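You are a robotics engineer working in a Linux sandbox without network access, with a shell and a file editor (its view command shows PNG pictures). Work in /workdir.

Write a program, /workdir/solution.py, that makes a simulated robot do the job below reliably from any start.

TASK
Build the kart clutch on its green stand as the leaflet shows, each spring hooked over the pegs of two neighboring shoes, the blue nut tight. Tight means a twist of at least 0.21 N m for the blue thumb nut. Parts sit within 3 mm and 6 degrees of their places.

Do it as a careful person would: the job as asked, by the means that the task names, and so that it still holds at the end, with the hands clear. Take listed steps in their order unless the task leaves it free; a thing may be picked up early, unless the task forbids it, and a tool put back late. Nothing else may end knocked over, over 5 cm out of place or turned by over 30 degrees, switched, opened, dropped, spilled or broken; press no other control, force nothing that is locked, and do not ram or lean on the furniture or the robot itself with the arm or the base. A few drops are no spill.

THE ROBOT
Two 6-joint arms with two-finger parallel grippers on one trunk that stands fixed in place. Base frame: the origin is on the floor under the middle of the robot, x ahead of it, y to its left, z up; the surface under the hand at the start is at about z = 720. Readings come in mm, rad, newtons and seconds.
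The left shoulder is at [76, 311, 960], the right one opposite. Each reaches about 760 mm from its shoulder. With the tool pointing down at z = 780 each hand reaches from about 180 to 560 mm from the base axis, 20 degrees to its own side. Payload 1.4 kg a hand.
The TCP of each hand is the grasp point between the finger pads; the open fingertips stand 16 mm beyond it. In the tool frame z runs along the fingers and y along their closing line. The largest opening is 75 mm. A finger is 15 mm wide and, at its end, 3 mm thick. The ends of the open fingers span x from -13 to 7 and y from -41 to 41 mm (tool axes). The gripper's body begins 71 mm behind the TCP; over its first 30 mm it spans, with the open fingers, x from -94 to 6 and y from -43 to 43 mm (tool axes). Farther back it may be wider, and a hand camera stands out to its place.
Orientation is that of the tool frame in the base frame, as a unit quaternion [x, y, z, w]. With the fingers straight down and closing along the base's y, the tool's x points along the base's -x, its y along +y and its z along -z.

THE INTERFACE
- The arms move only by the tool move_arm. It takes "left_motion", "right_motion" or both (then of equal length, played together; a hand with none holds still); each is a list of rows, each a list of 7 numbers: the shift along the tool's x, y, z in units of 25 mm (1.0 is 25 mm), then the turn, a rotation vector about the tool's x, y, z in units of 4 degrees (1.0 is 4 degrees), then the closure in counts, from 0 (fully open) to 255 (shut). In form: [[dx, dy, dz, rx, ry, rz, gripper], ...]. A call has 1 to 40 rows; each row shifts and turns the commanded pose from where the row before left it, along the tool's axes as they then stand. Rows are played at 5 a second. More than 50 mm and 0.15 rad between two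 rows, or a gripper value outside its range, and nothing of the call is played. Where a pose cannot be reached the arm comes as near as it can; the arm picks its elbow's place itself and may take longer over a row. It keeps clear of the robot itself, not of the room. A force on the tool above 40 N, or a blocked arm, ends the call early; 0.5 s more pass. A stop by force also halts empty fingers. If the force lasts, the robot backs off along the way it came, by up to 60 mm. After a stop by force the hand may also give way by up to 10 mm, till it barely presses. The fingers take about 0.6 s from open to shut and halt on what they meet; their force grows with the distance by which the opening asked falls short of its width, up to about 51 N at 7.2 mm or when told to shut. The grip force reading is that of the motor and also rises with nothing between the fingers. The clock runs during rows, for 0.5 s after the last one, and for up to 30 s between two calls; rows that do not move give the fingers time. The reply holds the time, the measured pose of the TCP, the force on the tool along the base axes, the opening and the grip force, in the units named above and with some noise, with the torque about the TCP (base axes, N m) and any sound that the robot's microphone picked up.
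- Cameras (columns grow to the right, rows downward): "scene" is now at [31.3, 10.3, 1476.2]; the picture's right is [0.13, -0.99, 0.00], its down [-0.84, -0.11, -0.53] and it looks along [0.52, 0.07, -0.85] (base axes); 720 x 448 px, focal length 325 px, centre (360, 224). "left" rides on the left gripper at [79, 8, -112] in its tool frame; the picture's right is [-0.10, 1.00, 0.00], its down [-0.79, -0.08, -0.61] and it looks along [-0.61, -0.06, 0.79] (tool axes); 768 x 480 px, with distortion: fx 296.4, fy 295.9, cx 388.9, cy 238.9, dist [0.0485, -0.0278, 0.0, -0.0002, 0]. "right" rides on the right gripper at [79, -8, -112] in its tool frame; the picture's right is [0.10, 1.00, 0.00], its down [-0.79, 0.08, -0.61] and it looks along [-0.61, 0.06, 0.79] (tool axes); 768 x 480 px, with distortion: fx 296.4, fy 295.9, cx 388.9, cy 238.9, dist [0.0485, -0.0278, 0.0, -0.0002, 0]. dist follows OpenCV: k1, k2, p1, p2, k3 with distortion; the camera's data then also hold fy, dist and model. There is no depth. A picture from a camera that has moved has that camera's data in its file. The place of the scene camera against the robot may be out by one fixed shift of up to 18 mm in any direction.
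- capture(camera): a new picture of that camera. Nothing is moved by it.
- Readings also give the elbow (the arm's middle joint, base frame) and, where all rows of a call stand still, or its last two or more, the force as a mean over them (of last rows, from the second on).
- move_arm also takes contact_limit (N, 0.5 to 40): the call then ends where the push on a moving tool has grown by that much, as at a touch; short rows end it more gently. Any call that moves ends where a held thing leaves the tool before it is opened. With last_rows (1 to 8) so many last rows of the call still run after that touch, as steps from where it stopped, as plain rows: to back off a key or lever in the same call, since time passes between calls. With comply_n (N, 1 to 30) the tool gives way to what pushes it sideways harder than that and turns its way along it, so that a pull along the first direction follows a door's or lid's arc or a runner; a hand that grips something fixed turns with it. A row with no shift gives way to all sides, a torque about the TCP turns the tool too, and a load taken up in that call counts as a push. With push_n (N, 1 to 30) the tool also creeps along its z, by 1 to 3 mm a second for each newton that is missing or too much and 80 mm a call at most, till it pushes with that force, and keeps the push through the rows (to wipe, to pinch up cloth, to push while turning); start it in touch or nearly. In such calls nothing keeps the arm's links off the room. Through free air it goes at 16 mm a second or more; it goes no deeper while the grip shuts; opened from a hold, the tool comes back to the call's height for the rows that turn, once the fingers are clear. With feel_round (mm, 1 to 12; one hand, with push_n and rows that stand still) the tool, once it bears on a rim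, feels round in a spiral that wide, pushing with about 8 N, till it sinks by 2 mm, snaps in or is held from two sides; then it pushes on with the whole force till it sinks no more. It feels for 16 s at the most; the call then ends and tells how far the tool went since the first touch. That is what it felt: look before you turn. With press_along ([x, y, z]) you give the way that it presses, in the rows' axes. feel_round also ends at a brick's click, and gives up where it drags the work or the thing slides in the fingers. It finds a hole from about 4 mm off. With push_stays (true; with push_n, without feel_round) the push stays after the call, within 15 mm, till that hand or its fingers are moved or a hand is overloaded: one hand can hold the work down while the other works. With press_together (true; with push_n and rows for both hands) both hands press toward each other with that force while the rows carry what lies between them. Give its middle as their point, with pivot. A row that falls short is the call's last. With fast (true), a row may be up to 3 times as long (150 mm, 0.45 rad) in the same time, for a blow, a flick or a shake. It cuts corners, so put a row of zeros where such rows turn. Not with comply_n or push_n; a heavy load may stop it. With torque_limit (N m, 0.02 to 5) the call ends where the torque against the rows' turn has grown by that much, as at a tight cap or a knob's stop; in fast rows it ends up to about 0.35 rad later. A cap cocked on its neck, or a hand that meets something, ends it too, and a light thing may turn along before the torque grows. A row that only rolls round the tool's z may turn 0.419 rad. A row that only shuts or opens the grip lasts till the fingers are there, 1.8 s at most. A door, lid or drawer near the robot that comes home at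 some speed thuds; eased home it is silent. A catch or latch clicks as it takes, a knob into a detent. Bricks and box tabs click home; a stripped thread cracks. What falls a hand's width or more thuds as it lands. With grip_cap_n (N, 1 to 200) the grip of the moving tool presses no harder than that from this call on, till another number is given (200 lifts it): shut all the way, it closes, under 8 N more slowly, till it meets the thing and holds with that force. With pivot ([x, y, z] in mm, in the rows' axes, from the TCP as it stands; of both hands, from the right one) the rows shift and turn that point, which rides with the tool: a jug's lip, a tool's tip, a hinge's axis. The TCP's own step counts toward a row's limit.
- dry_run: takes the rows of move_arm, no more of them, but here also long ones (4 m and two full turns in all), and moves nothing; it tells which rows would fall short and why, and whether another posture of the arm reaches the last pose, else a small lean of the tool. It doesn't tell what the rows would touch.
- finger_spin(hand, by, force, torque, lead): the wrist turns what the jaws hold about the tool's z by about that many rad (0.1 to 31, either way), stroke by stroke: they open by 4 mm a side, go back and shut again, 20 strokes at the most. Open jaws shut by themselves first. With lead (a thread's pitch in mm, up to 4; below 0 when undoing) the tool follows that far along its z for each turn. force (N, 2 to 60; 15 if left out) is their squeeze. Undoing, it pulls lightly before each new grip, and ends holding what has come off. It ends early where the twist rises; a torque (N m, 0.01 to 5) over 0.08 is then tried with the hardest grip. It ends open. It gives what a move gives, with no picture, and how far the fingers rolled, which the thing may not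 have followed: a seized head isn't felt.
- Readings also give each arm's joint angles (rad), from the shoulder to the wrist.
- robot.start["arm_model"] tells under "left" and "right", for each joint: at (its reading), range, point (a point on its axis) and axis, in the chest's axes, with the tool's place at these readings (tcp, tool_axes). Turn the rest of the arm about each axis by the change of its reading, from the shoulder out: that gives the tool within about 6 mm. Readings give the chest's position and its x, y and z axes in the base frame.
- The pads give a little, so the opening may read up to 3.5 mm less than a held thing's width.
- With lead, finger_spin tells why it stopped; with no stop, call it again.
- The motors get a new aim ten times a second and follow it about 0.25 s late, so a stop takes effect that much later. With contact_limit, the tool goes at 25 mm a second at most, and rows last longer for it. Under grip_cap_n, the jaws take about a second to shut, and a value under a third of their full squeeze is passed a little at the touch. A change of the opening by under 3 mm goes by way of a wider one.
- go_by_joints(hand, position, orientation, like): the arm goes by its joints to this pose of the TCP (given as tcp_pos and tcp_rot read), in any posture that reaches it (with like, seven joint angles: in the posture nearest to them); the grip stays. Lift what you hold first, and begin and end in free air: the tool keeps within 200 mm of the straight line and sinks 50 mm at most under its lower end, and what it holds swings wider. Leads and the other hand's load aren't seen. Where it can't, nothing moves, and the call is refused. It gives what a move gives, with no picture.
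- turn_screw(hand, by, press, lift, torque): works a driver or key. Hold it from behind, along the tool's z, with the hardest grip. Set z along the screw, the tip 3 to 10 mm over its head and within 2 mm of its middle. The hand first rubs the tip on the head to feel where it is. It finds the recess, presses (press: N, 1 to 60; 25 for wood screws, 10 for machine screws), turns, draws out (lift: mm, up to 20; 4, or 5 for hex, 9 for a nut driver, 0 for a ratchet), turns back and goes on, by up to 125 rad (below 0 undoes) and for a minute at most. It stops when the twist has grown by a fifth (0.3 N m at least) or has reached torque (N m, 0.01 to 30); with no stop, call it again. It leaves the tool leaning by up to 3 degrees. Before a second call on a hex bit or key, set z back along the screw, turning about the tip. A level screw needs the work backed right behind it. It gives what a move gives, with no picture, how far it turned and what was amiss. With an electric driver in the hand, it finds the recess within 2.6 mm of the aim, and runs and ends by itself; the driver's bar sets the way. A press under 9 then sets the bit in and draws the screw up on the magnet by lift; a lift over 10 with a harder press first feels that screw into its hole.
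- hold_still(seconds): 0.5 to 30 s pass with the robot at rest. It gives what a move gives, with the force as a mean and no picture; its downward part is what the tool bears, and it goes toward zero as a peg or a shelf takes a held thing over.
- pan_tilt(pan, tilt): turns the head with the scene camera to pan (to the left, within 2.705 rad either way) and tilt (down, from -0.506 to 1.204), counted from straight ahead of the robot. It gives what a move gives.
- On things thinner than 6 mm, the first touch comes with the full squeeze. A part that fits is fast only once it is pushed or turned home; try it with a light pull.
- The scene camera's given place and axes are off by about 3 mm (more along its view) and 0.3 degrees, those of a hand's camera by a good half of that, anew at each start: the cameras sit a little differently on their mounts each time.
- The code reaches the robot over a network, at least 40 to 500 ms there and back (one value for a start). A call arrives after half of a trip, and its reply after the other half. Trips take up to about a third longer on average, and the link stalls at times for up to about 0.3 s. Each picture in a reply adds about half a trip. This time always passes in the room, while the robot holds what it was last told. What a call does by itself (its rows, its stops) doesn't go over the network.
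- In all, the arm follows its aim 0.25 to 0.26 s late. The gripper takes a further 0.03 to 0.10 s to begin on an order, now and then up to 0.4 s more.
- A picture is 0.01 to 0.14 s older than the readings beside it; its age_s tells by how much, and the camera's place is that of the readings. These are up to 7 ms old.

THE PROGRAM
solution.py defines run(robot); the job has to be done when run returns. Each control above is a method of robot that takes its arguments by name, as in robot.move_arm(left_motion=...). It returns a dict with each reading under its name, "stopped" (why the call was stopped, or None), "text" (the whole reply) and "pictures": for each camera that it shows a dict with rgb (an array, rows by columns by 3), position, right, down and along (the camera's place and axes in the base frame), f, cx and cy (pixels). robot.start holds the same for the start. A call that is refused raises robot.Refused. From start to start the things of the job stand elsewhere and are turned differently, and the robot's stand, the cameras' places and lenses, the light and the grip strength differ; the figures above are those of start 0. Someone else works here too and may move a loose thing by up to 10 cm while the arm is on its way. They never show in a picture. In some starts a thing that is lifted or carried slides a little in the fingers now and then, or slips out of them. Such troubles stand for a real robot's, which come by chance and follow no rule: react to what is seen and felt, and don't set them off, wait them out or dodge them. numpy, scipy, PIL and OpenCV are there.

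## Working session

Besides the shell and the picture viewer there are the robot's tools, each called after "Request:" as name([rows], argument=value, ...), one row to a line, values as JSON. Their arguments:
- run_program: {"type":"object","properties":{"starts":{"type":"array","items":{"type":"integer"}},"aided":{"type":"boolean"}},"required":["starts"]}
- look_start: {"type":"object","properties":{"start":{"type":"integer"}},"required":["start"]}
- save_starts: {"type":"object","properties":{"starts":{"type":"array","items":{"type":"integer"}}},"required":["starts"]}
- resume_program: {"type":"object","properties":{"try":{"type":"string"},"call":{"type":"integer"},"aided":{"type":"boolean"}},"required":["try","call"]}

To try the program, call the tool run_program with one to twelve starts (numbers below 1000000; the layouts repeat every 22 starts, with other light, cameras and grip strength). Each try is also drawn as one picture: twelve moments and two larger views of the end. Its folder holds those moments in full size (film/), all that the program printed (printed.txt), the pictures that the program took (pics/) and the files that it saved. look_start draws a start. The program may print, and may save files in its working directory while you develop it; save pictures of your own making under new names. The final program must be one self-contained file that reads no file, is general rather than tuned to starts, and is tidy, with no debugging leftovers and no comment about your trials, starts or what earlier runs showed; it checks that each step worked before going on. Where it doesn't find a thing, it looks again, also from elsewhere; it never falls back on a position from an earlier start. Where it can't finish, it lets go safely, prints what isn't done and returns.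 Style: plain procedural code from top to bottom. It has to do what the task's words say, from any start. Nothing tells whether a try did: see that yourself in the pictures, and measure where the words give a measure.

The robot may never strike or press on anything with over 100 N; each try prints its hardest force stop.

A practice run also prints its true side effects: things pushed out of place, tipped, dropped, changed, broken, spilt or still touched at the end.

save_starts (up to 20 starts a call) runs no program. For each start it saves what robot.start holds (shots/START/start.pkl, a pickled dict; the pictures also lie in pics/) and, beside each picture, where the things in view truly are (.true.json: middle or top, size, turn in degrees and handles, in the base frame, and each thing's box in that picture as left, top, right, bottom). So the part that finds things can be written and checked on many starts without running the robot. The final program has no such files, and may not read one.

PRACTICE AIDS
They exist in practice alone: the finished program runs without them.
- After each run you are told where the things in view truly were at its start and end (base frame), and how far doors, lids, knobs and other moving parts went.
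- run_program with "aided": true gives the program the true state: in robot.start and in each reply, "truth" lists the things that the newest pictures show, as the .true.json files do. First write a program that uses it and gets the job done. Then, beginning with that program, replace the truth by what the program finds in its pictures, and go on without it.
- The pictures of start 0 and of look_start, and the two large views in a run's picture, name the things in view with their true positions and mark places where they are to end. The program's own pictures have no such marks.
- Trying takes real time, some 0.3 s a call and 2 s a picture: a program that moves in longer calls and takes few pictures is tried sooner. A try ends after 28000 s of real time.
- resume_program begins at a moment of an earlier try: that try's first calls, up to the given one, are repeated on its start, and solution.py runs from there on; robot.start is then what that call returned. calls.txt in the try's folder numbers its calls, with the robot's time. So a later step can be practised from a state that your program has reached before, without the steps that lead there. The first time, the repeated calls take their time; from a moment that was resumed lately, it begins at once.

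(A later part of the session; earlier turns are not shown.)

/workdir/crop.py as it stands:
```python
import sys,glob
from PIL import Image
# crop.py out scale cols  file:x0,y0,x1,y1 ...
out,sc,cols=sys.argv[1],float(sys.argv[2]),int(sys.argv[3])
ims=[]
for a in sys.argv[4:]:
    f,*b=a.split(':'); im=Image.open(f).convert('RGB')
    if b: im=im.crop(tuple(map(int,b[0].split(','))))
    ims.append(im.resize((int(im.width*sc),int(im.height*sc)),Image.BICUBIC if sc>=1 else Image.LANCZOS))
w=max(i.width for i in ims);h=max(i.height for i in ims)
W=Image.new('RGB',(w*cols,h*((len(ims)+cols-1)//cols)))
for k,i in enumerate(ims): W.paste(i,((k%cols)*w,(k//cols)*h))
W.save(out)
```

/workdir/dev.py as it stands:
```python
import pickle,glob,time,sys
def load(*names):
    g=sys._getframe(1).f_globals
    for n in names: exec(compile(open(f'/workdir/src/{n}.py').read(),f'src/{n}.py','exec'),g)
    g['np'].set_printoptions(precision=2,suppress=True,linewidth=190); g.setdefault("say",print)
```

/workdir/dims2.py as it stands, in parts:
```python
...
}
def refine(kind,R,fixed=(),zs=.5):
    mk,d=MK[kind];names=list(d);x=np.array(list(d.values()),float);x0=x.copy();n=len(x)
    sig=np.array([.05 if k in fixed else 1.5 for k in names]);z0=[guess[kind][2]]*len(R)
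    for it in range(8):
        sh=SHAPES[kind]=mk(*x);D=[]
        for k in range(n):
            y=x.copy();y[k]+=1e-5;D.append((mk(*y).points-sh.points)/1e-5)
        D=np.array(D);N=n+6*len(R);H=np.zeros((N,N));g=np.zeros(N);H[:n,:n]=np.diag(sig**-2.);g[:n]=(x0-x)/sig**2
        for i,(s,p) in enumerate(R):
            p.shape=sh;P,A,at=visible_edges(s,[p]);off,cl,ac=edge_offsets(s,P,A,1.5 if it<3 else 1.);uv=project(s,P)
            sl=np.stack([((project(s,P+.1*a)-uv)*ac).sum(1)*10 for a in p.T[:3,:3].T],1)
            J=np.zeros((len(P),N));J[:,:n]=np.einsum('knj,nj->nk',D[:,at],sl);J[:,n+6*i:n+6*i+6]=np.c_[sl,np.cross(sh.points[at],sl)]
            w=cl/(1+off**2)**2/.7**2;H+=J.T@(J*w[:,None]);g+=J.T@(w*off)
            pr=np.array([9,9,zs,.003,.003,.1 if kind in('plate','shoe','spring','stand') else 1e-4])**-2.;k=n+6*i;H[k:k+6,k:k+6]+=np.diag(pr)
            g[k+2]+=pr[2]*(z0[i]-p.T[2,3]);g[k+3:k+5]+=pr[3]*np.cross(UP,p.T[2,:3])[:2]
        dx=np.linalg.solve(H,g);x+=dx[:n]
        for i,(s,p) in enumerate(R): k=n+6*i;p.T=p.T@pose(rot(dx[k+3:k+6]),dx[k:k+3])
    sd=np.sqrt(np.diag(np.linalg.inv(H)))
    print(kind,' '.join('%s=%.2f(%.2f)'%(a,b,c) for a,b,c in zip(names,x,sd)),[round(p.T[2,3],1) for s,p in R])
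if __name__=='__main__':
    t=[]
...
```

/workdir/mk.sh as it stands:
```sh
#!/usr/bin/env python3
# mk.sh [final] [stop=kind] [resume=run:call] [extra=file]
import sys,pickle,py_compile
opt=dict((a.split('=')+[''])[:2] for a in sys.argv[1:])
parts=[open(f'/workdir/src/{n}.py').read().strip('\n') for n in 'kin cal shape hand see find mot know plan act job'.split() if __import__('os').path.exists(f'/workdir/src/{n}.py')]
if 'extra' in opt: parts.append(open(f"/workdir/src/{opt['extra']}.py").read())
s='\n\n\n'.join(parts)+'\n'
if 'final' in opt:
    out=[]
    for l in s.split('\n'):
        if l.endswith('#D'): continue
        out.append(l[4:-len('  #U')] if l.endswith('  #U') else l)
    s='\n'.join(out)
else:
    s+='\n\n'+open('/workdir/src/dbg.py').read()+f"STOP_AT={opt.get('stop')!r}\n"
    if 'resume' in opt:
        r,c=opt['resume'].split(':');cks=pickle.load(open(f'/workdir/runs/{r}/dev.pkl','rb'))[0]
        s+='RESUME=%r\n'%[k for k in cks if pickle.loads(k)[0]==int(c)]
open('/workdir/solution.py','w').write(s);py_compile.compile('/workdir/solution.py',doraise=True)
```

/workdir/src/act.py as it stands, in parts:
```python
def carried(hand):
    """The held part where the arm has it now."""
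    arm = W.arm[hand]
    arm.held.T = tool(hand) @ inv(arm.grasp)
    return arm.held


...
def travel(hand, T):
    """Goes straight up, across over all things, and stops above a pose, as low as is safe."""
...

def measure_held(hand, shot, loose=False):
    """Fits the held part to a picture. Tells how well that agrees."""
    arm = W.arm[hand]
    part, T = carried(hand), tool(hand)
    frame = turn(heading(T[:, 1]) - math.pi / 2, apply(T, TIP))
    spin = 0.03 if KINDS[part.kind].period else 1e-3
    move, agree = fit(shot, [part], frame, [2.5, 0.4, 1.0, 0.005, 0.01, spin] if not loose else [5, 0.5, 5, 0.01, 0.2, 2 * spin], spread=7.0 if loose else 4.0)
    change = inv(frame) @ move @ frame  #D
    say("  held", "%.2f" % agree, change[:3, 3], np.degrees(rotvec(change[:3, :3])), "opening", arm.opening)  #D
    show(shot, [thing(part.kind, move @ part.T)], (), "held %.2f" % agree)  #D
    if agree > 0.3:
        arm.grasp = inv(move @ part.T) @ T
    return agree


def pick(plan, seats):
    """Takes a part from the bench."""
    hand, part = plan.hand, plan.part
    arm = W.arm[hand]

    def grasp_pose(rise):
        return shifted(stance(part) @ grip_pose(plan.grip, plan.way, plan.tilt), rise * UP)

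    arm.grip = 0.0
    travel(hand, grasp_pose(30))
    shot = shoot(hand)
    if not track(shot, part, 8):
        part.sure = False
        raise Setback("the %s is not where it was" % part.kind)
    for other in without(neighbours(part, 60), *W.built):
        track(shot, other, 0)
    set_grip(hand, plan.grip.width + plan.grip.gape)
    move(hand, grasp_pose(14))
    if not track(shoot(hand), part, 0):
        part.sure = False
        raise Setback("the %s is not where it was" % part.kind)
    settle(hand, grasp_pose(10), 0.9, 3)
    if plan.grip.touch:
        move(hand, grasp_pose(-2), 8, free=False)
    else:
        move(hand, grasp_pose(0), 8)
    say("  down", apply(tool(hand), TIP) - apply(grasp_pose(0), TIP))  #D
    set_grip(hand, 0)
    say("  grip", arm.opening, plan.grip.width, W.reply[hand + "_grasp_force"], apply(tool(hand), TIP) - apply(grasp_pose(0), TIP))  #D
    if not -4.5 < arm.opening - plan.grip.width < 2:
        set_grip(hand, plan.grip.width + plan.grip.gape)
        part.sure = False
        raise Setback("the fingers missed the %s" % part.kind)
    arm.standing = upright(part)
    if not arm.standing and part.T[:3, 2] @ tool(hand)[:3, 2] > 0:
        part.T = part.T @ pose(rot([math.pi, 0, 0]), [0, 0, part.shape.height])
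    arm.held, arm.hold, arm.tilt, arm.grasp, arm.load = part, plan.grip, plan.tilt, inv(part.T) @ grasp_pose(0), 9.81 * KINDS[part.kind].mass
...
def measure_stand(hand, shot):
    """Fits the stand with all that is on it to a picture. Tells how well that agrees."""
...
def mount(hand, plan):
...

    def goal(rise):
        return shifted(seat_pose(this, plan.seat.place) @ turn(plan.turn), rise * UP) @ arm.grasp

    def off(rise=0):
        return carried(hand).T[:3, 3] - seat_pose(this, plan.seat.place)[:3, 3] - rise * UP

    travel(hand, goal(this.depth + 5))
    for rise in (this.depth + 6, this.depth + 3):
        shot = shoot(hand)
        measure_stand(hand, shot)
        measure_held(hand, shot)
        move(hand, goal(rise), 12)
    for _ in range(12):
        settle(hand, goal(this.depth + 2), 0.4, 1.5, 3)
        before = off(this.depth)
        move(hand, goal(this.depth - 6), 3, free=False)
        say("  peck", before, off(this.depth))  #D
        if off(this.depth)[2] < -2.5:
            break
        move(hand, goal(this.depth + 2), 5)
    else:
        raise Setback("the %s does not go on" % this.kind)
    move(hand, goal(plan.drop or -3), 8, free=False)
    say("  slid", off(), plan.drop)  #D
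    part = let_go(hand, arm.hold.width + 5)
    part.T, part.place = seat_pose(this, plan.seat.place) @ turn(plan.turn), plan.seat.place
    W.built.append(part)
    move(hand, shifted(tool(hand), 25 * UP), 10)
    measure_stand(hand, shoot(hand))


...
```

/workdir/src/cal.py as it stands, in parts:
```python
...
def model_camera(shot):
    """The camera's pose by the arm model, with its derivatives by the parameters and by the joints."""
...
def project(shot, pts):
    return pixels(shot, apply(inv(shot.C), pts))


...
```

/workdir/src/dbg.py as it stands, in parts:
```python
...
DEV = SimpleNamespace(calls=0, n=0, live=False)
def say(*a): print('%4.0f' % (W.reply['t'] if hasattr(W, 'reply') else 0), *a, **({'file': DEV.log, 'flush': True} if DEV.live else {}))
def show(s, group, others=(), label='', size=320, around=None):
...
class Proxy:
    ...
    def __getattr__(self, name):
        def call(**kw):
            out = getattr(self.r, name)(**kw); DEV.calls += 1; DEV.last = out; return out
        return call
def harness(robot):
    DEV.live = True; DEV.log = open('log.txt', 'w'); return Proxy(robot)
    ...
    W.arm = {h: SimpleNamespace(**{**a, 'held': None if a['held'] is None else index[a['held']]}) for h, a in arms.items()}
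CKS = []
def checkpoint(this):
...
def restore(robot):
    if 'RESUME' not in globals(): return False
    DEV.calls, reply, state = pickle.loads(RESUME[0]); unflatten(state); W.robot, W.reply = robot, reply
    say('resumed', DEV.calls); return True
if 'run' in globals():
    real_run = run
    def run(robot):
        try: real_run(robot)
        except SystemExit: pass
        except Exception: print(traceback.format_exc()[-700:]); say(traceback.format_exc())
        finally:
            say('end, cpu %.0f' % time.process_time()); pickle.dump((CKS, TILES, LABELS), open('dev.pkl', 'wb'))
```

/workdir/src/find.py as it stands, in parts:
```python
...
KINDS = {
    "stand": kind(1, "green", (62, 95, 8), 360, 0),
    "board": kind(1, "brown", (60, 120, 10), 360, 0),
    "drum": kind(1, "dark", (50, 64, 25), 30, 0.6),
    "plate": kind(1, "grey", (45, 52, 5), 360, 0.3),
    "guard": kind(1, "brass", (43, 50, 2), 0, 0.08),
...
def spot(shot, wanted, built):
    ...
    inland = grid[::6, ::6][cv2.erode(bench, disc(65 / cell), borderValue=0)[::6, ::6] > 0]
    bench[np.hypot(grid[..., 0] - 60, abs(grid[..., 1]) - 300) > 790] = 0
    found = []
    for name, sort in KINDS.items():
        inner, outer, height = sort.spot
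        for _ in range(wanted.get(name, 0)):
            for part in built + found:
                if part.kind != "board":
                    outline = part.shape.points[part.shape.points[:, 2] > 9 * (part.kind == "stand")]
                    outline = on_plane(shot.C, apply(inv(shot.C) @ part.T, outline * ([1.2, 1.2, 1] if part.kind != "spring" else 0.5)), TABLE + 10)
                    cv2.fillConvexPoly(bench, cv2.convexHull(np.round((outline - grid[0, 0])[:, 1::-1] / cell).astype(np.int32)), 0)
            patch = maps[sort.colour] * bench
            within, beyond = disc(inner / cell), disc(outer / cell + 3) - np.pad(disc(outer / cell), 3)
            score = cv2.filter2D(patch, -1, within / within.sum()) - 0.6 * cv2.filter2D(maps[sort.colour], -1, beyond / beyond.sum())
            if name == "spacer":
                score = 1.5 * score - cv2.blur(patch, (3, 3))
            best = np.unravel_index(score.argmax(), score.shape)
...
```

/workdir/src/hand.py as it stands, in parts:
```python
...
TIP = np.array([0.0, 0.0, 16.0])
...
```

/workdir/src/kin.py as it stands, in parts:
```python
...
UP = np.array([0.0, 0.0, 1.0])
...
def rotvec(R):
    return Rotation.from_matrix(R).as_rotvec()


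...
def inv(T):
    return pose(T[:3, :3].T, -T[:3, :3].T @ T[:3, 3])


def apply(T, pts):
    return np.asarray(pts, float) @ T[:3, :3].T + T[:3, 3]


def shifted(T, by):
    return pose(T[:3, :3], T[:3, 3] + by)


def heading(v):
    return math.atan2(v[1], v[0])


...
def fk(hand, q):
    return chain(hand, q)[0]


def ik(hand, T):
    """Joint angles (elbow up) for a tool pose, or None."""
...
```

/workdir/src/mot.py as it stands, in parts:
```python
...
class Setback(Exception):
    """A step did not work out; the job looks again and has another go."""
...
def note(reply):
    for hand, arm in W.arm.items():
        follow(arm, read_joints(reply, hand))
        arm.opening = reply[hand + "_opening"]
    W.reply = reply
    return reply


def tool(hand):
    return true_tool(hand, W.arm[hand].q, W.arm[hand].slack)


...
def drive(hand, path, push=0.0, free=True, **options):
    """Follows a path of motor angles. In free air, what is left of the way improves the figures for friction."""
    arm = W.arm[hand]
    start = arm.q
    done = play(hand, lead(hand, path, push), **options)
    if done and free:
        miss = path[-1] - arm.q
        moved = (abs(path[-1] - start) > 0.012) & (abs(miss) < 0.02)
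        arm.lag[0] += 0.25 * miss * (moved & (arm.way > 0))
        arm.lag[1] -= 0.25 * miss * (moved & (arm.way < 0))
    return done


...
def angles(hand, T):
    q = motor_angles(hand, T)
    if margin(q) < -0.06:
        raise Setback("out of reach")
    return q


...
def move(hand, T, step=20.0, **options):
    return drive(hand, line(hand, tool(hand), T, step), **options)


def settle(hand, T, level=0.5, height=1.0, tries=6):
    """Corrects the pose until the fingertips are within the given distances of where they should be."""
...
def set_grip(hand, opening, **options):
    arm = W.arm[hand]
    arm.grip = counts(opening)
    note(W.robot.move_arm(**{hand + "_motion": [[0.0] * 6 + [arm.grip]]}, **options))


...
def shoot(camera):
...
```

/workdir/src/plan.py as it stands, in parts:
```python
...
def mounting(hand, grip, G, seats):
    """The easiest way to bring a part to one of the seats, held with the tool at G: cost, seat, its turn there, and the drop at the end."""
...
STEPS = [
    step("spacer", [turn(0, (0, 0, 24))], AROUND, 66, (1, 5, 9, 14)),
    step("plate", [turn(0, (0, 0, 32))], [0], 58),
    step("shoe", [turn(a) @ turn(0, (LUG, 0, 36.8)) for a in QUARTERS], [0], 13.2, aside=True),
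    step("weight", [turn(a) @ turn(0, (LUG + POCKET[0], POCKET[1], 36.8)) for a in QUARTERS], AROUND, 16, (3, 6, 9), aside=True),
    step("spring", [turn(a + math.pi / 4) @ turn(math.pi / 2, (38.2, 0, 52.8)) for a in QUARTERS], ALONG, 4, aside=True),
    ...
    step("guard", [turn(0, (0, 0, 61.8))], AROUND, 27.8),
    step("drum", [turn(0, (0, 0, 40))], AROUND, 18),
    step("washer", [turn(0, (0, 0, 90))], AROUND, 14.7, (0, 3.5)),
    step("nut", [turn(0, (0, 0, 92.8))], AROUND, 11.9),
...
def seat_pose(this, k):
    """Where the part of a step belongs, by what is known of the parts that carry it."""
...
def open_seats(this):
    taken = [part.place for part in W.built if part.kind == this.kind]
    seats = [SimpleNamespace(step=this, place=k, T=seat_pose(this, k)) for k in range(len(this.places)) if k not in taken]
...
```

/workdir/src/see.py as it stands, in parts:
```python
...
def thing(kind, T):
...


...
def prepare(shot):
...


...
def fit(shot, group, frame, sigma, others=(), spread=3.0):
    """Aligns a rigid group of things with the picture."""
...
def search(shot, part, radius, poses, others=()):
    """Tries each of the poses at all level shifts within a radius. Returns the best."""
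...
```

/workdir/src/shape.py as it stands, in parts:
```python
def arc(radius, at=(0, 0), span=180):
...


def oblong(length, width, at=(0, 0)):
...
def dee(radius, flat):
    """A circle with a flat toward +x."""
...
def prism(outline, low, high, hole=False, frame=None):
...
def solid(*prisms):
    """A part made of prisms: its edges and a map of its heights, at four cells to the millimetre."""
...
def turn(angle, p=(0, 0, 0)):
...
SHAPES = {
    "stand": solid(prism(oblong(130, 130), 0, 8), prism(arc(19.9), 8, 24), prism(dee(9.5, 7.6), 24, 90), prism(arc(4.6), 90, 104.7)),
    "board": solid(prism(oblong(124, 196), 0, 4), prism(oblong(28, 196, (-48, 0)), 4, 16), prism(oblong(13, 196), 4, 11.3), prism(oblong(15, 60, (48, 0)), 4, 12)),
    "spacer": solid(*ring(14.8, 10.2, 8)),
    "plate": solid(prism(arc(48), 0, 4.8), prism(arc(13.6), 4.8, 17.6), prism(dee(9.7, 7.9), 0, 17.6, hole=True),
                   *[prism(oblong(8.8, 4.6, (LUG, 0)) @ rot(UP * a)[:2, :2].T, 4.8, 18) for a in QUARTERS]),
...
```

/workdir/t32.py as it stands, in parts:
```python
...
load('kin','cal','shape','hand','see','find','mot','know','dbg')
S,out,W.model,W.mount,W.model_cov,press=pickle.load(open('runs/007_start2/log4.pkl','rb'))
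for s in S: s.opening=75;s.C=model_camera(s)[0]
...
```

View /workdir/v/a.png

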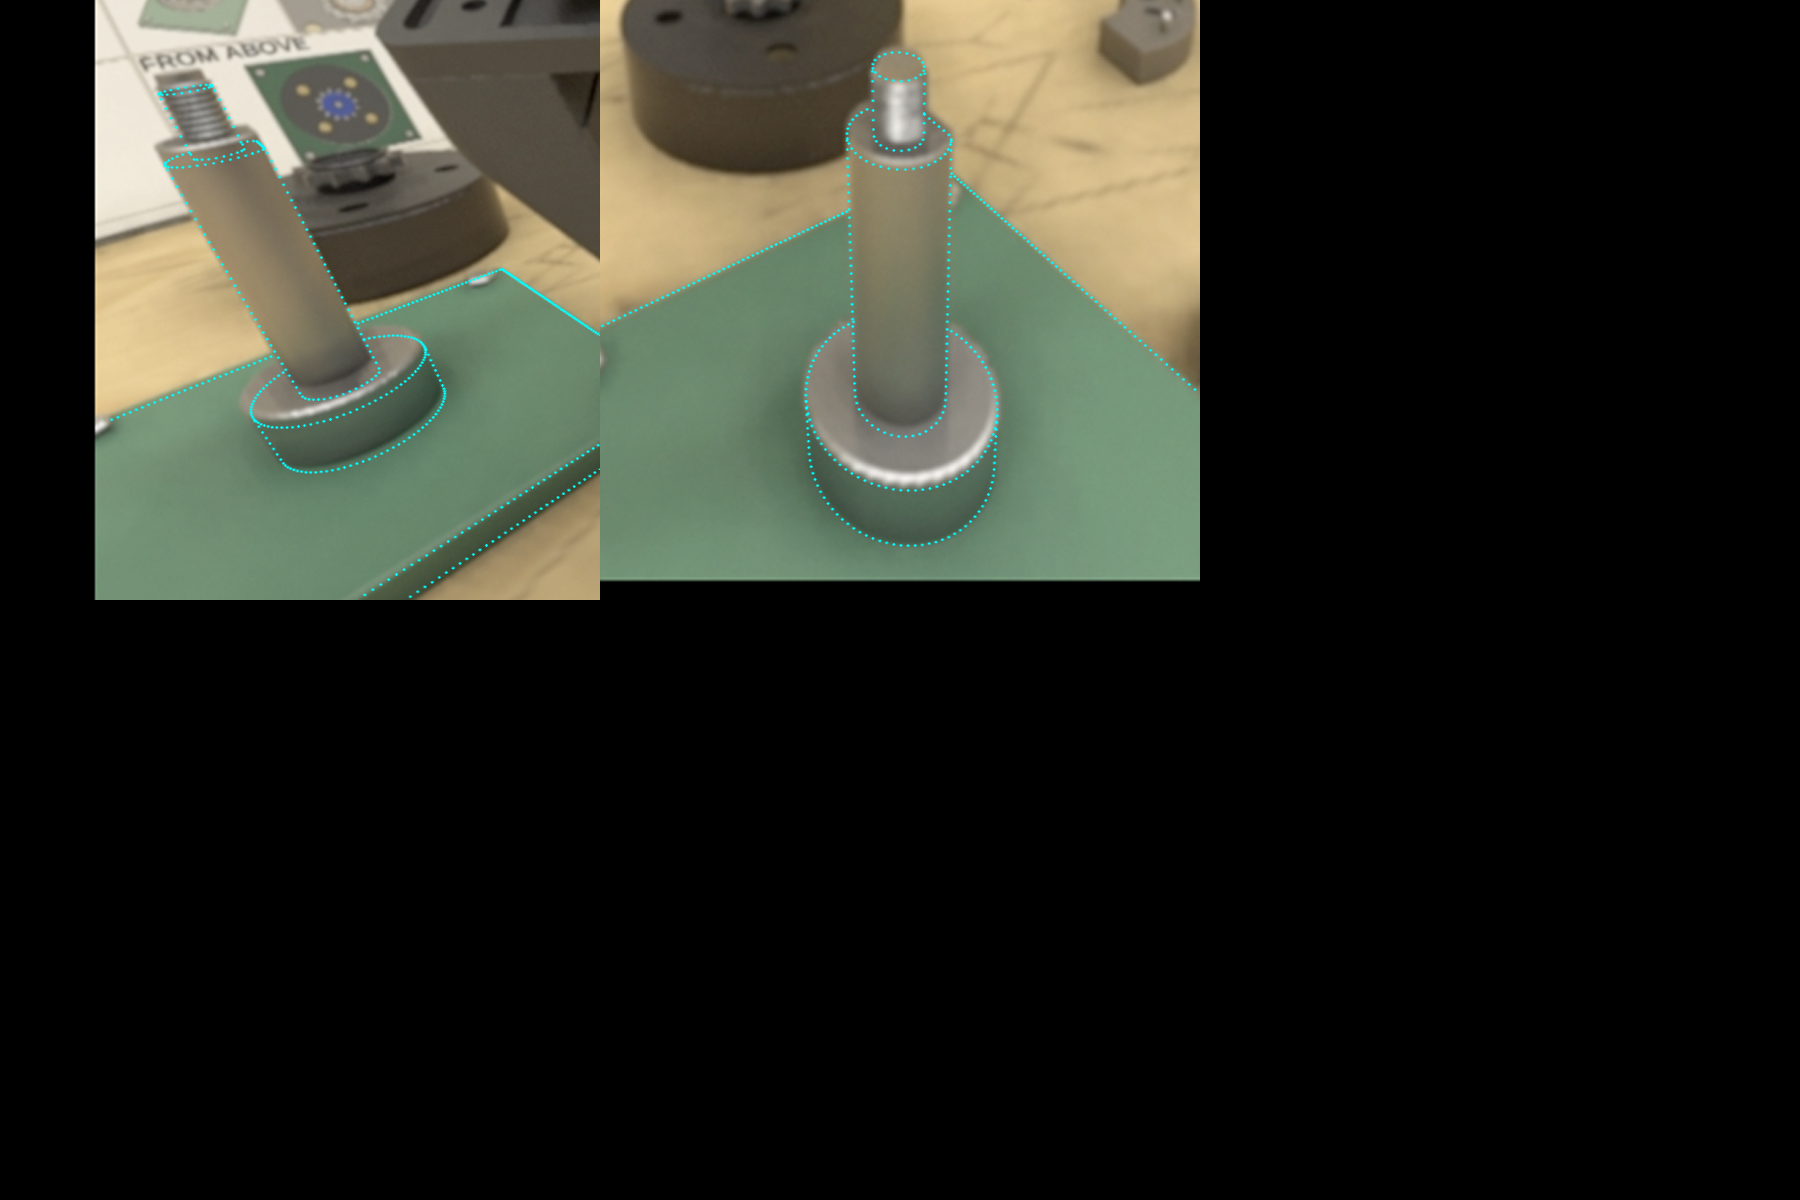

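```bash
cd /workdir; cat > t33.py <<'E'
from dev import *
load('kin','cal','shape','hand','see','find','mot','know','dbg')
src=open('dims2.py').read();exec(src[src.index('def refine'):src.index("if __name__")])
MK={'stand':(lambda a,t,cr,ch,sr,fl,sh,tr,th:solid(prism(oblong(a,a),0,t),prism(arc(cr),t,ch),prism(dee(sr,fl),ch,sh),prism(arc(tr),sh,th)),dict(a=130.1,t=12.1,cr=20.1,ch=30.3,sr=9.51,fl=7.6,sh=96.2,tr=4.8,th=111.1))}
guess={'stand':(0,0,720)}
for f in ['log4']+[1,2,5,11,14,17]:
    SHAPES['stand']=MK['stand'][0](*MK['stand'][1].values())
    if f=='log4':
        S,out,W.model,W.mount,W.model_cov,press=pickle.load(open('runs/007_start2/log4.pkl','rb'));S=S+[s for n,s in out if n in('stand','drum','plate')]
        for s in S: s.opening=75;s.C=model_camera(s)[0]
        T0=turn(-math.pi/2,(445,93,720))
    else:
        S,sc,W.model,W.mount=pickle.load(open(f'v/S{f}.pkl','rb'));T0=pickle.load(open(f'v/W{f}.pkl','rb'))[0][0][1];T0=turn(round((heading(T0[:,0])+math.pi/2)/(math.pi/2))*-math.pi/2+heading(T0[:,0]),[*T0[:2,3],720])
    R=[]
    for s in S:
        prepare(s);uv=project(s,apply(T0,[[0,0,0],[0,0,105]]));d=s.C[:3,3]-T0[:3,3]
        if (uv<20).any() or (uv>[740,460]).any() or not all(s.free[int(v),int(u)] for u,v in uv) or np.linalg.norm(d)>400: continue
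        p=thing('stand',search(s,thing('stand',T0),12,[T0]));m,a=fit(s,[p],p.T,[3,3,.5,.003,.003,.02]);p.T=m@p.T
        if a>.4: R.append((s,p))
    refine('stand',R,(),1.)
E
python3 t33.py; ls runs/009_start2/pics | grep png | sed -n '24,34p' | tr '\n' ' '; cd runs; python3 ../crop.py ../v/a.png 3.5 2 $(ls 009_start2/pics/*left.png | sed -n '14,15p' | sed 's/$/:270,80,510,260/') $(ls 009_start5/pics/*left.png | sed -n '14,15p' | sed 's/$/:270,80,510,260/')
```

```text
stand a=130.26(0.19) t=9.60(0.07) cr=19.77(0.04) ch=27.65(0.09) sr=9.28(0.02) fl=7.60(0.04) sh=93.65(0.16) tr=4.31(0.03) th=108.92(0.19) [np.float64(718.9), np.float64(719.1), np.float64(721.1), np.float64(719.8), np.float64(721.3), np.float64(718.8), np.float64(720.0), np.float64(720.8)]
stand a=129.94(0.32) t=10.06(0.20) cr=19.83(0.07) ch=28.13(0.22) sr=9.18(0.05) fl=7.34(0.08) sh=94.35(0.31) tr=4.70(0.10) th=109.11(0.38) [np.float64(719.6), np.float64(719.7)]
stand a=130.40(0.24) t=10.02(0.14) cr=19.88(0.05) ch=28.08(0.16) sr=9.33(0.04) fl=7.61(0.06) sh=92.85(0.23) tr=4.15(0.05) th=108.10(0.26) [np.float64(718.8), np.float64(719.4), np.float64(721.0), np.float64(719.9)]
stand a=130.42(0.25) t=9.75(0.12) cr=19.83(0.05) ch=27.42(0.14) sr=9.29(0.04) fl=6.81(0.11) sh=93.42(0.22) tr=4.46(0.06) th=107.31(0.26) [np.float64(718.9), np.float64(720.2), np.float64(719.6), np.float64(720.2)]
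stand a=130.55(0.25) t=10.00(0.12) cr=19.88(0.05) ch=27.54(0.14) sr=9.29(0.04) fl=6.94(0.10) sh=93.63(0.22) tr=4.40(0.06) th=107.35(0.25) [np.float64(718.7), np.float64(720.3), np.float64(719.7), np.float64(720.4)]
stand a=130.17(0.22) t=10.07(0.12) cr=19.79(0.05) ch=27.77(0.14) sr=9.26(0.03) fl=7.05(0.07) sh=93.78(0.20) tr=4.67(0.06) th=108.48(0.25) [np.float64(719.6), np.float64(720.5), np.float64(719.4), np.float64(719.4), np.float64(720.2)]
stand a=129.55(0.21) t=10.40(0.12) cr=19.90(0.04) ch=28.36(0.13) sr=9.24(0.03) fl=7.33(0.04) sh=94.10(0.19) tr=4.59(0.05) th=108.57(0.22) [np.float64(719.6), np.float64(719.6), np.float64(720.3), np.float64(719.4), np.float64(719.9), np.float64(720.0)]
059_left.png 062_left.png 065_left.png 073_left.png 075_left.png 078_left.png 096_left.png 098_left.png 101_left.png 103_left.png 106_left.png 
```

View /workdir/v/a.png

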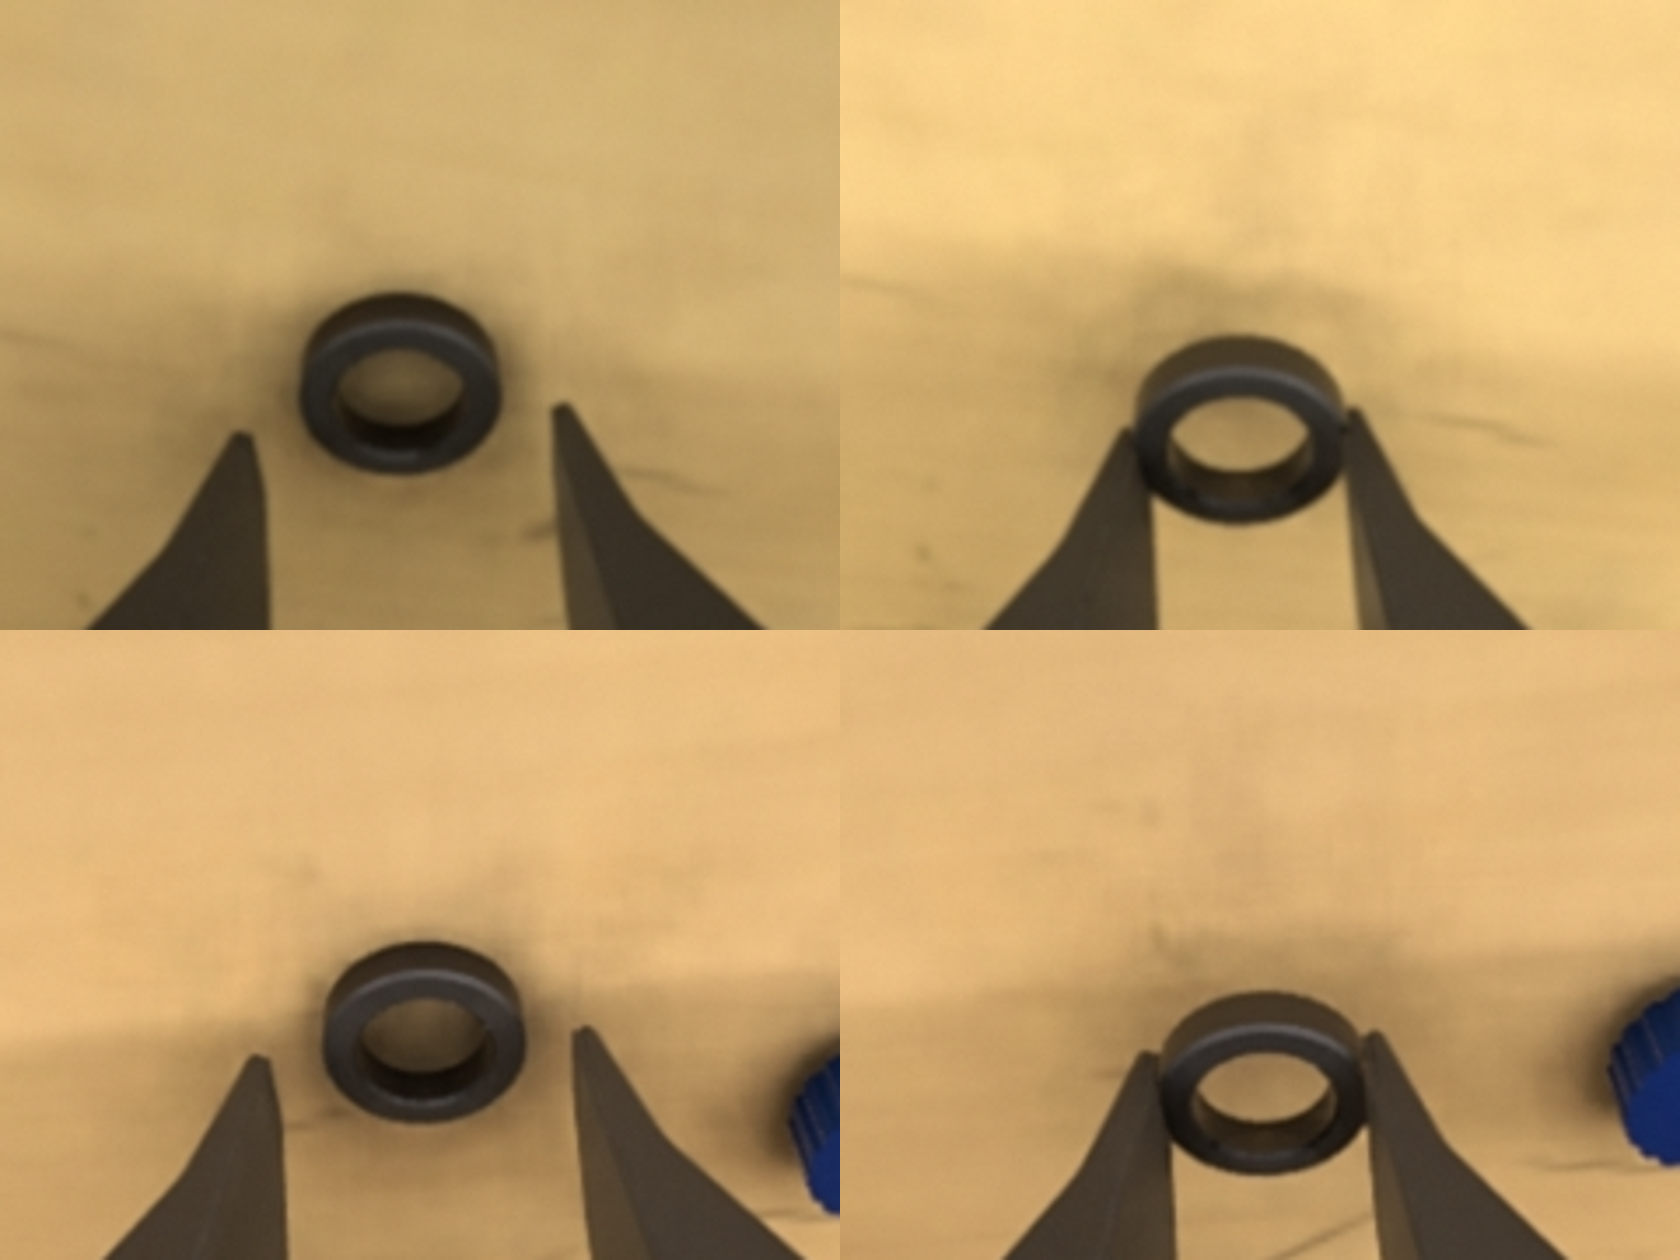

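```bash
cd /workdir; python3 - <<'E'
s=open('src/shape.py').read()
s=s.replace("prism(oblong(130, 130), 0, 8), prism(arc(19.9), 8, 24), prism(dee(9.5, 7.6), 24, 90), prism(arc(4.6), 90, 104.7)","prism(oblong(130.1, 130.1), 0, 10), prism(arc(19.85), 10, 28), prism(dee(9.3, 7.4), 28, 93.8), prism(arc(4.5), 93.8, 108.5)")
open('src/shape.py','w').write(s)
s=open('src/plan.py').read()
for a,b in (("(0, 0, 24))","(0, 0, 30))"),("(0, 0, 32))","(0, 0, 38))"),("36.8","42.8"),("52.8","58.8"),("49.6","56"),("61.8","68"),("(0, 0, 40))","(0, 0, 46))"),("(0, 0, 90))","(0, 0, 96))"),("92.8","99"),("AROUND, 66,","AROUND, 65,"),("[0], 58)","[0], 57)"),("40.4)","39)"),("14.7, (0","14, (0"),("11.9)","11)")): s=s.replace(a,b)
open('src/plan.py','w').write(s)
s=open('src/find.py').read()
s=s.replace('(62, 95, 8)','(62, 95, 10)').replace('> 9 * (part.kind','> 11 * (part.kind')
open('src/find.py','w').write(s)
s=open('src/dbg.py').read()
s=s.replace("DEV.calls += 1; DEV.last = out; return out","DEV.calls += 1\n            CALLS.append((DEV.calls, name, kw, {k: v for k, v in out.items() if k not in ('pictures', 'truth')}, {h: ik(h, a.aim) for h, a in getattr(W, 'arm', {}).items()})); return out")
s=s.replace("CKS = []","CKS = []; CALLS = []").replace("open('dev.pkl', 'wb'))","open('dev.pkl', 'wb')); pickle.dump(CALLS, open('calls.pkl', 'wb'))")
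s=s.replace("if 'run' in globals():\n    real_run = run","if 'run' in globals():\n    real_run = globals().get('experiment', run)")
open('src/dbg.py','w').write(s)
E
cat > src/e1.py <<'E'
def experiment(robot):
    robot = harness(robot); restore(robot)
    hand = next(h for h, a in W.arm.items() if a.held); arm = W.arm[hand]
    this = next(s for s in STEPS if s.kind == arm.held.kind)
    plan = mounting(hand, arm.hold, arm.grasp, open_seats(this))
    def goal(rise, d=(0, 0)): return shifted(seat_pose(this, plan.seat.place) @ turn(plan.turn), np.r_[d, rise]) @ arm.grasp
    def off(rise=0): return carried(hand).T[:3, 3] - seat_pose(this, plan.seat.place)[:3, 3] - rise * UP
    travel(hand, goal(this.depth + 5))
    for rise in (this.depth + 8, this.depth + 8):
        shot = shoot(hand); measure_stand(hand, shot); measure_held(hand, shot); move(hand, goal(rise), 12)
    for d in ((0, 0), (1, 0), (-1, 0), (0, 1), (0, -1), (2, 0), (-2, 0), (0, 2), (0, -2), (3, 0), (0, 3)):
        move(hand, goal(this.depth + 12, d), 10); move(hand, goal(this.depth + 4, d), 3); a = off(this.depth)
        move(hand, goal(this.depth - 5, d), 3, free=False); b = off(this.depth)
        move(hand, goal(this.depth - 7, d), 3, free=False, push=5); say('peck', d, a, b, off(this.depth))
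    for d in ((3, 0), (-3, 0), (0, 3), (0, -3)):
        move(hand, goal(this.depth + 12, d), 10); move(hand, goal(this.depth + 0.5, d), 3); a = off(this.depth); t = W.reply['t']
        r = note(robot.move_arm(**{hand + '_motion': [[0.0] * 6 + [arm.grip]] * 3}, push_n=8, feel_round=4, press_along=(tool(hand)[:3, :3].T @ -UP).tolist()))
        say('feel', d, a, off(this.depth), r['t'] - t, r['stopped'], r['text'].split('left_tcp_pos')[0], [(k, v) for k, v in r.items() if not k.startswith(('left_', 'right_', 'text', 'truth'))])
        q = arm.q; note(robot.move_arm(**{hand + '_motion': [[0.0] * 6 + [arm.grip]] * 3})); say(' still', off(this.depth), (arm.q - q) * 1e3)
        arm.aim = fk(hand, arm.q)
        move(hand, goal(this.depth + 25), 10, free=False); say(' up', off(this.depth + 25), (arm.q - angles(hand, goal(this.depth + 25))) * 1e3)
        T = fk(hand, arm.q); note(robot.go_by_joints(hand=hand, position=T[:3, 3].tolist(), orientation=Rotation.from_matrix(T[:3, :3]).as_quat().tolist(), like=np.insert(arm.q, 2, 0).tolist())); arm.aim = T
E
./mk.sh resume=009_start2:97 extra=e1; sed -n 95,99p runs/009_start2/calls.txt
```

```text
95 185.5 s move_arm
96 187.1 s move_arm
97 187.2 s capture
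98 193.2 s move_arm
99 193.3 s capture
```

Request:
resume_program(try="009_start2", call=97)

```text
start 2: the program ran to its end; ended at 456 s after 73 calls; force stops 0; side effects: none; picture: runs/010_start2/film.png
truly, at the start (base frame, mm): black spacer middle [353.0, 403.0, 724.0], turned 67.0 degrees; drive plate middle [322.0, 27.0, 729.0], turned 35.0 degrees; clutch shoe middle [550.0, -88.0, 732.0], turned -153.0 degrees; brass weight middle [563.0, -283.0, 736.0], turned -44.0 degrees; red spring middle [408.0, -232.0, 735.0], turned -89.0 degrees; clutch shoe middle [441.0, -101.0, 732.0], turned -15.0 degrees; red spring middle [458.0, -232.0, 735.0], turned -89.0 degrees; clutch shoe middle [435.0, -6.0, 732.0], turned 160.0 degrees; brass weight middle [634.0, -371.0, 732.0], turned -180.0 degrees; red spring middle [508.0, -231.0, 735.0], turned -89.0 degrees; clutch shoe middle [311.0, -139.0, 732.0], turned 170.0 degrees; red spring middle [558.0, -231.0, 735.0], turned -89.0 degrees; bronze bush middle [453.0, 478.0, 740.0], turned -125.0 degrees; gold grease guard middle [389.0, 266.0, 725.0], turned 138.0 degrees; clutch drum middle [609.0, 55.0, 745.0], turned 28.0 degrees; thrust washer middle [483.0, -279.0, 733.0], turned -89.0 degrees
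truly, at the end (base frame, mm): black spacer middle [460.0, 100.0, 754.0], turned 20.0 degrees; drive plate middle [322.0, 27.0, 729.0], turned 35.0 degrees; clutch shoe middle [550.0, -88.0, 732.0], turned -153.0 degrees; brass weight middle [563.0, -283.0, 736.0], turned -44.0 degrees; red spring middle [408.0, -232.0, 735.0], turned -89.0 degrees; clutch shoe middle [441.0, -101.0, 732.0], turned -15.0 degrees; brass weight middle [647.0, -94.0, 732.0], turned -25.0 degrees; red spring middle [458.0, -232.0, 735.0], turned -89.0 degrees; clutch shoe middle [435.0, -6.0, 732.0], turned 160.0 degrees; brass weight middle [634.0, -371.0, 732.0], turned -180.0 degrees; red spring middle [508.0, -231.0, 735.0], turned -89.0 degrees; clutch shoe middle [311.0, -139.0, 732.0], turned 170.0 degrees; brass weight middle [623.0, -278.0, 732.0], turned 138.0 degrees; red spring middle [558.0, -231.0, 735.0], turned -89.0 degrees; gold grease guard middle [389.0, 266.0, 725.0], turned 138.0 degrees; clutch drum middle [609.0, 55.0, 745.0], turned 28.0 degrees
```

```bash
cd /workdir; cat runs/010_start2/log.txt | cut -c1-420; head -8 runs/010_start2/calls.txt;  sed -n 96,104p runs/010_start2/calls.txt; python3 - <<'E'
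import pickle
for c in pickle.load(open('/workdir/runs/010_start2/calls.pkl','rb'))[:6]: print(c[0],c[1],c[3].get('t'),c[3].get('left_opening'),c[3].get('stopped'),c[3].get('left_tcp_pos'))
E
```

```text
 187 resumed 97
 193   stand 0.74 [446.37  92.73 723.07] [0.2  1.27 0.7 ] [-0.1  -0.2   0.05]
 193   held 0.14 [ 0.18 -0.38 -1.07] [ 0.05 -0.   -1.57] opening 0.0
 195   stand 0.79 [446.17  93.08 723.28] [-0.39 -0.26  0.21] [-0.04 -0.23  0.21]
 195   held 0.14 [-0.1  -0.   -0.45] [0.03 0.   1.24] opening 0.0
 217 peck (0, 0) [10.93 -4.36 51.79] [12.51 -2.61 41.3 ] [ 3.91 -1.92 23.72]
 232 peck (1, 0) [12.09 -3.22 42.26] [10.64 -3.24 34.23] [ 3.66 -4.15 23.49]
 245 peck (-1, 0) [ 8.15 -1.17 36.8 ] [ 9.55 -2.18 27.68] [ 3.42 -2.33 20.19]
 258 peck (0, 1) [ 8.74 -2.21 36.05] [ 9.24 -2.78 29.75] [ 5.08 -3.83 22.49]
 272 peck (0, -1) [ 8.73 -3.51 37.27] [ 8.93 -3.93 28.88] [ 4.14 -4.67 22.86]
 286 peck (2, 0) [10.91 -4.08 39.87] [11.17 -5.53 30.21] [ 5.94 -4.81 16.57]
 302 peck (-2, 0) [ 9.27 -3.71 43.16] [ 9.15 -3.93 36.98] [ 4.59 -4.51 22.11]
 315 peck (0, 2) [ 7.   -0.47 31.6 ] [ 9.81 -2.39 28.57] [ 3.77 -2.7  20.07]
 330 peck (0, -2) [11.85 -5.1  39.42] [ 9.78 -3.91 31.65] [ 5.95 -4.25 20.11]
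 342 peck (3, 0) [10.5  -5.17 32.68] [10.09 -4.77 25.15] [ 6.57 -5.19 20.37]
 359 peck (0, 3) [ 9.4  -3.28 43.31] [10.61 -3.11 37.81] [ 3.17 -1.58 20.41]
 378 feel (3, 0) [12.7  -5.41 37.24] [ 18.28  -8.99 -35.85] 12.600000000000023 None t: 378.0
 [('stopped', None), ('t', 378.0), ("left joints allow a turn about the tool's z of", [0.698, -3.491]), ('chest position', [0.1, -0.0, 960.0]), ('chest axes', [[1.0, 0.0, 0.0], [0.0, 1.0, 0.0], [0.0, 0.0, 1.0]]), ('head pan, tilt', [0.101, 0.998]), ('pictures', {})]
 379  still [ 18.11  -8.93 -36.02] [-0.17  0.01  0.69 -0.25 -0.47 -0.08]
 382  up [-2.01  2.89 -7.5 ] [-0.24 10.   11.24 -6.08  1.38  4.27]
 404 feel (-3, 0) [ 0.56 -1.84  8.2 ] [1.62 0.84 2.95] 17.69999999999999 None t: 403.9
 [('stopped', None), ('t', 403.9), ("left joints allow a turn about the tool's z of", [0.698, -3.491]), ('the left tool went since the first touch', [-0.4, -0.2, -0.1]), ('chest position', [-0.1, -0.1, 960.0]), ('chest axes', [[1.0, 0.0, 0.0002], [0.0, 1.0, 0.0001], [-0.0002, -0.0001, 1.0]]), ('head pan, tilt', [0.101, 0.998]), ('pictures', {})]
 405  still [1.66 0.85 2.96] [ 0.06  0.03 -0.07 -0.09  0.11  1.34]
 407  up [ -1.98   2.18 -19.  ] [ -5.26  33.45  21.66 -29.68  -4.     2.95]
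 429 feel (0, 3) [2.16 1.17 7.16] [3.47 3.   2.78] 17.80000000000001 None t: 428.7
 [('stopped', None), ('t', 428.7), ("left joints allow a turn about the tool's z of", [0.698, -3.491]), ('the left tool went since the first touch', [-0.3, -0.1, 0.0]), ('chest position', [-0.1, -0.0, 960.0]), ('chest axes', [[1.0, 0.0, 0.0002], [0.0, 1.0, 0.0001], [-0.0002, -0.0001, 1.0]]), ('head pan, tilt', [0.101, 0.998]), ('pictures', {})]
 430  still [3.48 2.93 2.78] [-0.29 -0.03  0.04  0.11 -0.42 -1.39]
 431  up [ -1.89   1.92 -19.81] [  1.44  38.28  16.88 -27.68  -2.1    7.51]
 453 feel (0, -3) [ 2.52 -3.23  6.19] [ 2.79 -0.6   2.4 ] 17.600000000000023 None t: 452.8
 [('stopped', None), ('t', 452.8), ("left joints allow a turn about the tool's z of", [0.698, -3.491]), ('the left tool went since the first touch', [-0.4, -0.1, 0.0]), ('chest position', [-0.1, -0.0, 960.0]), ('chest axes', [[1.0, 0.0, 0.0002], [0.0, 1.0, 0.0], [-0.0002, 0.0, 1.0]]), ('head pan, tilt', [0.101, 0.998]), ('pictures', {})]
 454  still [ 2.79 -0.6   2.4 ] [0. 0. 0. 0. 0. 0.]
 455  up [-0.12  1.05 -8.63] [-10.     5.81  22.49 -28.42 -13.99   6.53]
 456 end, cpu 5
1 4.1 s move_arm
2 7.2 s move_arm
3 8.8 s move_arm
4 8.9 s capture
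5 11.2 s move_arm
6 11.2 s capture
7 16.1 s move_arm
8 16.2 s capture
96 186.8 s move_arm
97 186.9 s capture
98 192.7 s move_arm
99 192.8 s capture
100 195.3 s move_arm
101 195.4 s capture
102 197.7 s move_arm
103 199.8 s move_arm
104 205.4 s move_arm
98 move_arm 192.7 0.0 None [466.2, 89.0, 917.9]
99 capture None None None None
100 move_arm 195.3 0.0 None [469.8, 85.9, 898.0]
101 capture None None None None
102 move_arm 197.7 0.0 None [467.5, 87.0, 894.6]
103 move_arm 199.8 0.0 None [469.7, 87.0, 899.5]
```

```bash
cd /workdir; python3 - <<'E'
s=open('src/act.py').read()
s=s.replace("""    settle(hand, grasp_pose(10), 0.9, 3)
""","")
s=s.replace("move(hand, grasp_pose(14))","move(hand, grasp_pose(16))").replace("grasp_pose(-2), 8,","grasp_pose(-2), 5,").replace("grasp_pose(0), 8)","grasp_pose(0), 5)")
old=s[s.index("    for rise in (this.depth + 6, this.depth + 3):"):s.index("    move(hand, goal(plan.drop or -3)")]
new='''    for rise in (this.depth + 10, this.depth + 4):
        shot = shoot(hand)
        measure_stand(hand, shot)
        measure_held(hand, shot)
        move(hand, goal(rise), 12 if rise > this.depth + 5 else 3)
    sink = min(7, this.depth + 1)
    for k in range(12):
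        before = off(this.depth)
        move(hand, goal(this.depth - sink), 3, free=False)
        say("  peck", before, off(this.depth))  #D
        if off(this.depth)[2] < -2.5:
            break
        move(hand, goal(this.depth - sink), 3, free=False, push=4)
        say("  push", off(this.depth))  #D
        if off(this.depth)[2] < -2.5:
            break
        move(hand, goal(this.depth + 10), 8)
        if k % 3 == 0:
            shot = shoot(hand)
            measure_stand(hand, shot)
            measure_held(hand, shot)
        move(hand, goal(this.depth + 4), 3)
    else:
        raise Setback("the %s does not go on" % this.kind)
'''
s=s.replace(old,new)
old=s[s.index("def measure_held"):s.index("def pick")]
new='''def measure_held(hand, shot):
    """Fits the held part to a picture; if it is not where it was, it may have slid or swung. Tells how well the picture agrees."""
    arm = W.arm[hand]
    part, T = carried(hand), tool(hand)
    frame = turn(heading(T[:, 1]) - math.pi / 2, apply(T, TIP))
    spin = 0.03 if KINDS[part.kind].period else 1e-3
    start = search(shot, part, 7, [part.T]) @ inv(part.T)
    move, agree = fit(shot, [thing(part.kind, start @ part.T)], frame, [2.5, 1.0, 0.6, 0.005, 0.01, spin], spread=2.5)
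    move = move @ start
    change = inv(frame) @ move @ frame  #D
    say("  held", "%.2f" % agree, change[:3, 3], np.degrees(rotvec(change[:3, :3])), "opening", arm.opening)  #D
    show(shot, [thing(part.kind, move @ part.T)], (), "held %.2f" % agree)  #D
    if agree > 0.3:
        arm.grasp = inv(move @ part.T) @ T
    return agree


'''
s=s.replace(old,new)
s=s.replace("    set_grip(hand, 0)\n    say(","    shoot(hand)  #D\n    set_grip(hand, 0)\n    shoot(hand)  #D\n    say(")
open('src/act.py','w').write(s)
s=open('src/mot.py').read()
s=s.replace("""    if done and free:
""","""    DRIVES.append((hand, start, path[-1], ik(hand, arm.aim), arm.q, arm.way, arm.load, push, free and done, len(path), arm.lag.copy()))  #D
    if done and free:
""")
open('src/mot.py','w').write(s)
s=open('src/dbg.py').read()
s=s.replace("CALLS = []","CALLS = []; DRIVES = []").replace("pickle.dump(CALLS,","pickle.dump((CALLS, DRIVES),")
open('src/dbg.py','w').write(s)
E
./mk.sh stop=nut
```

```text
(no output)
```

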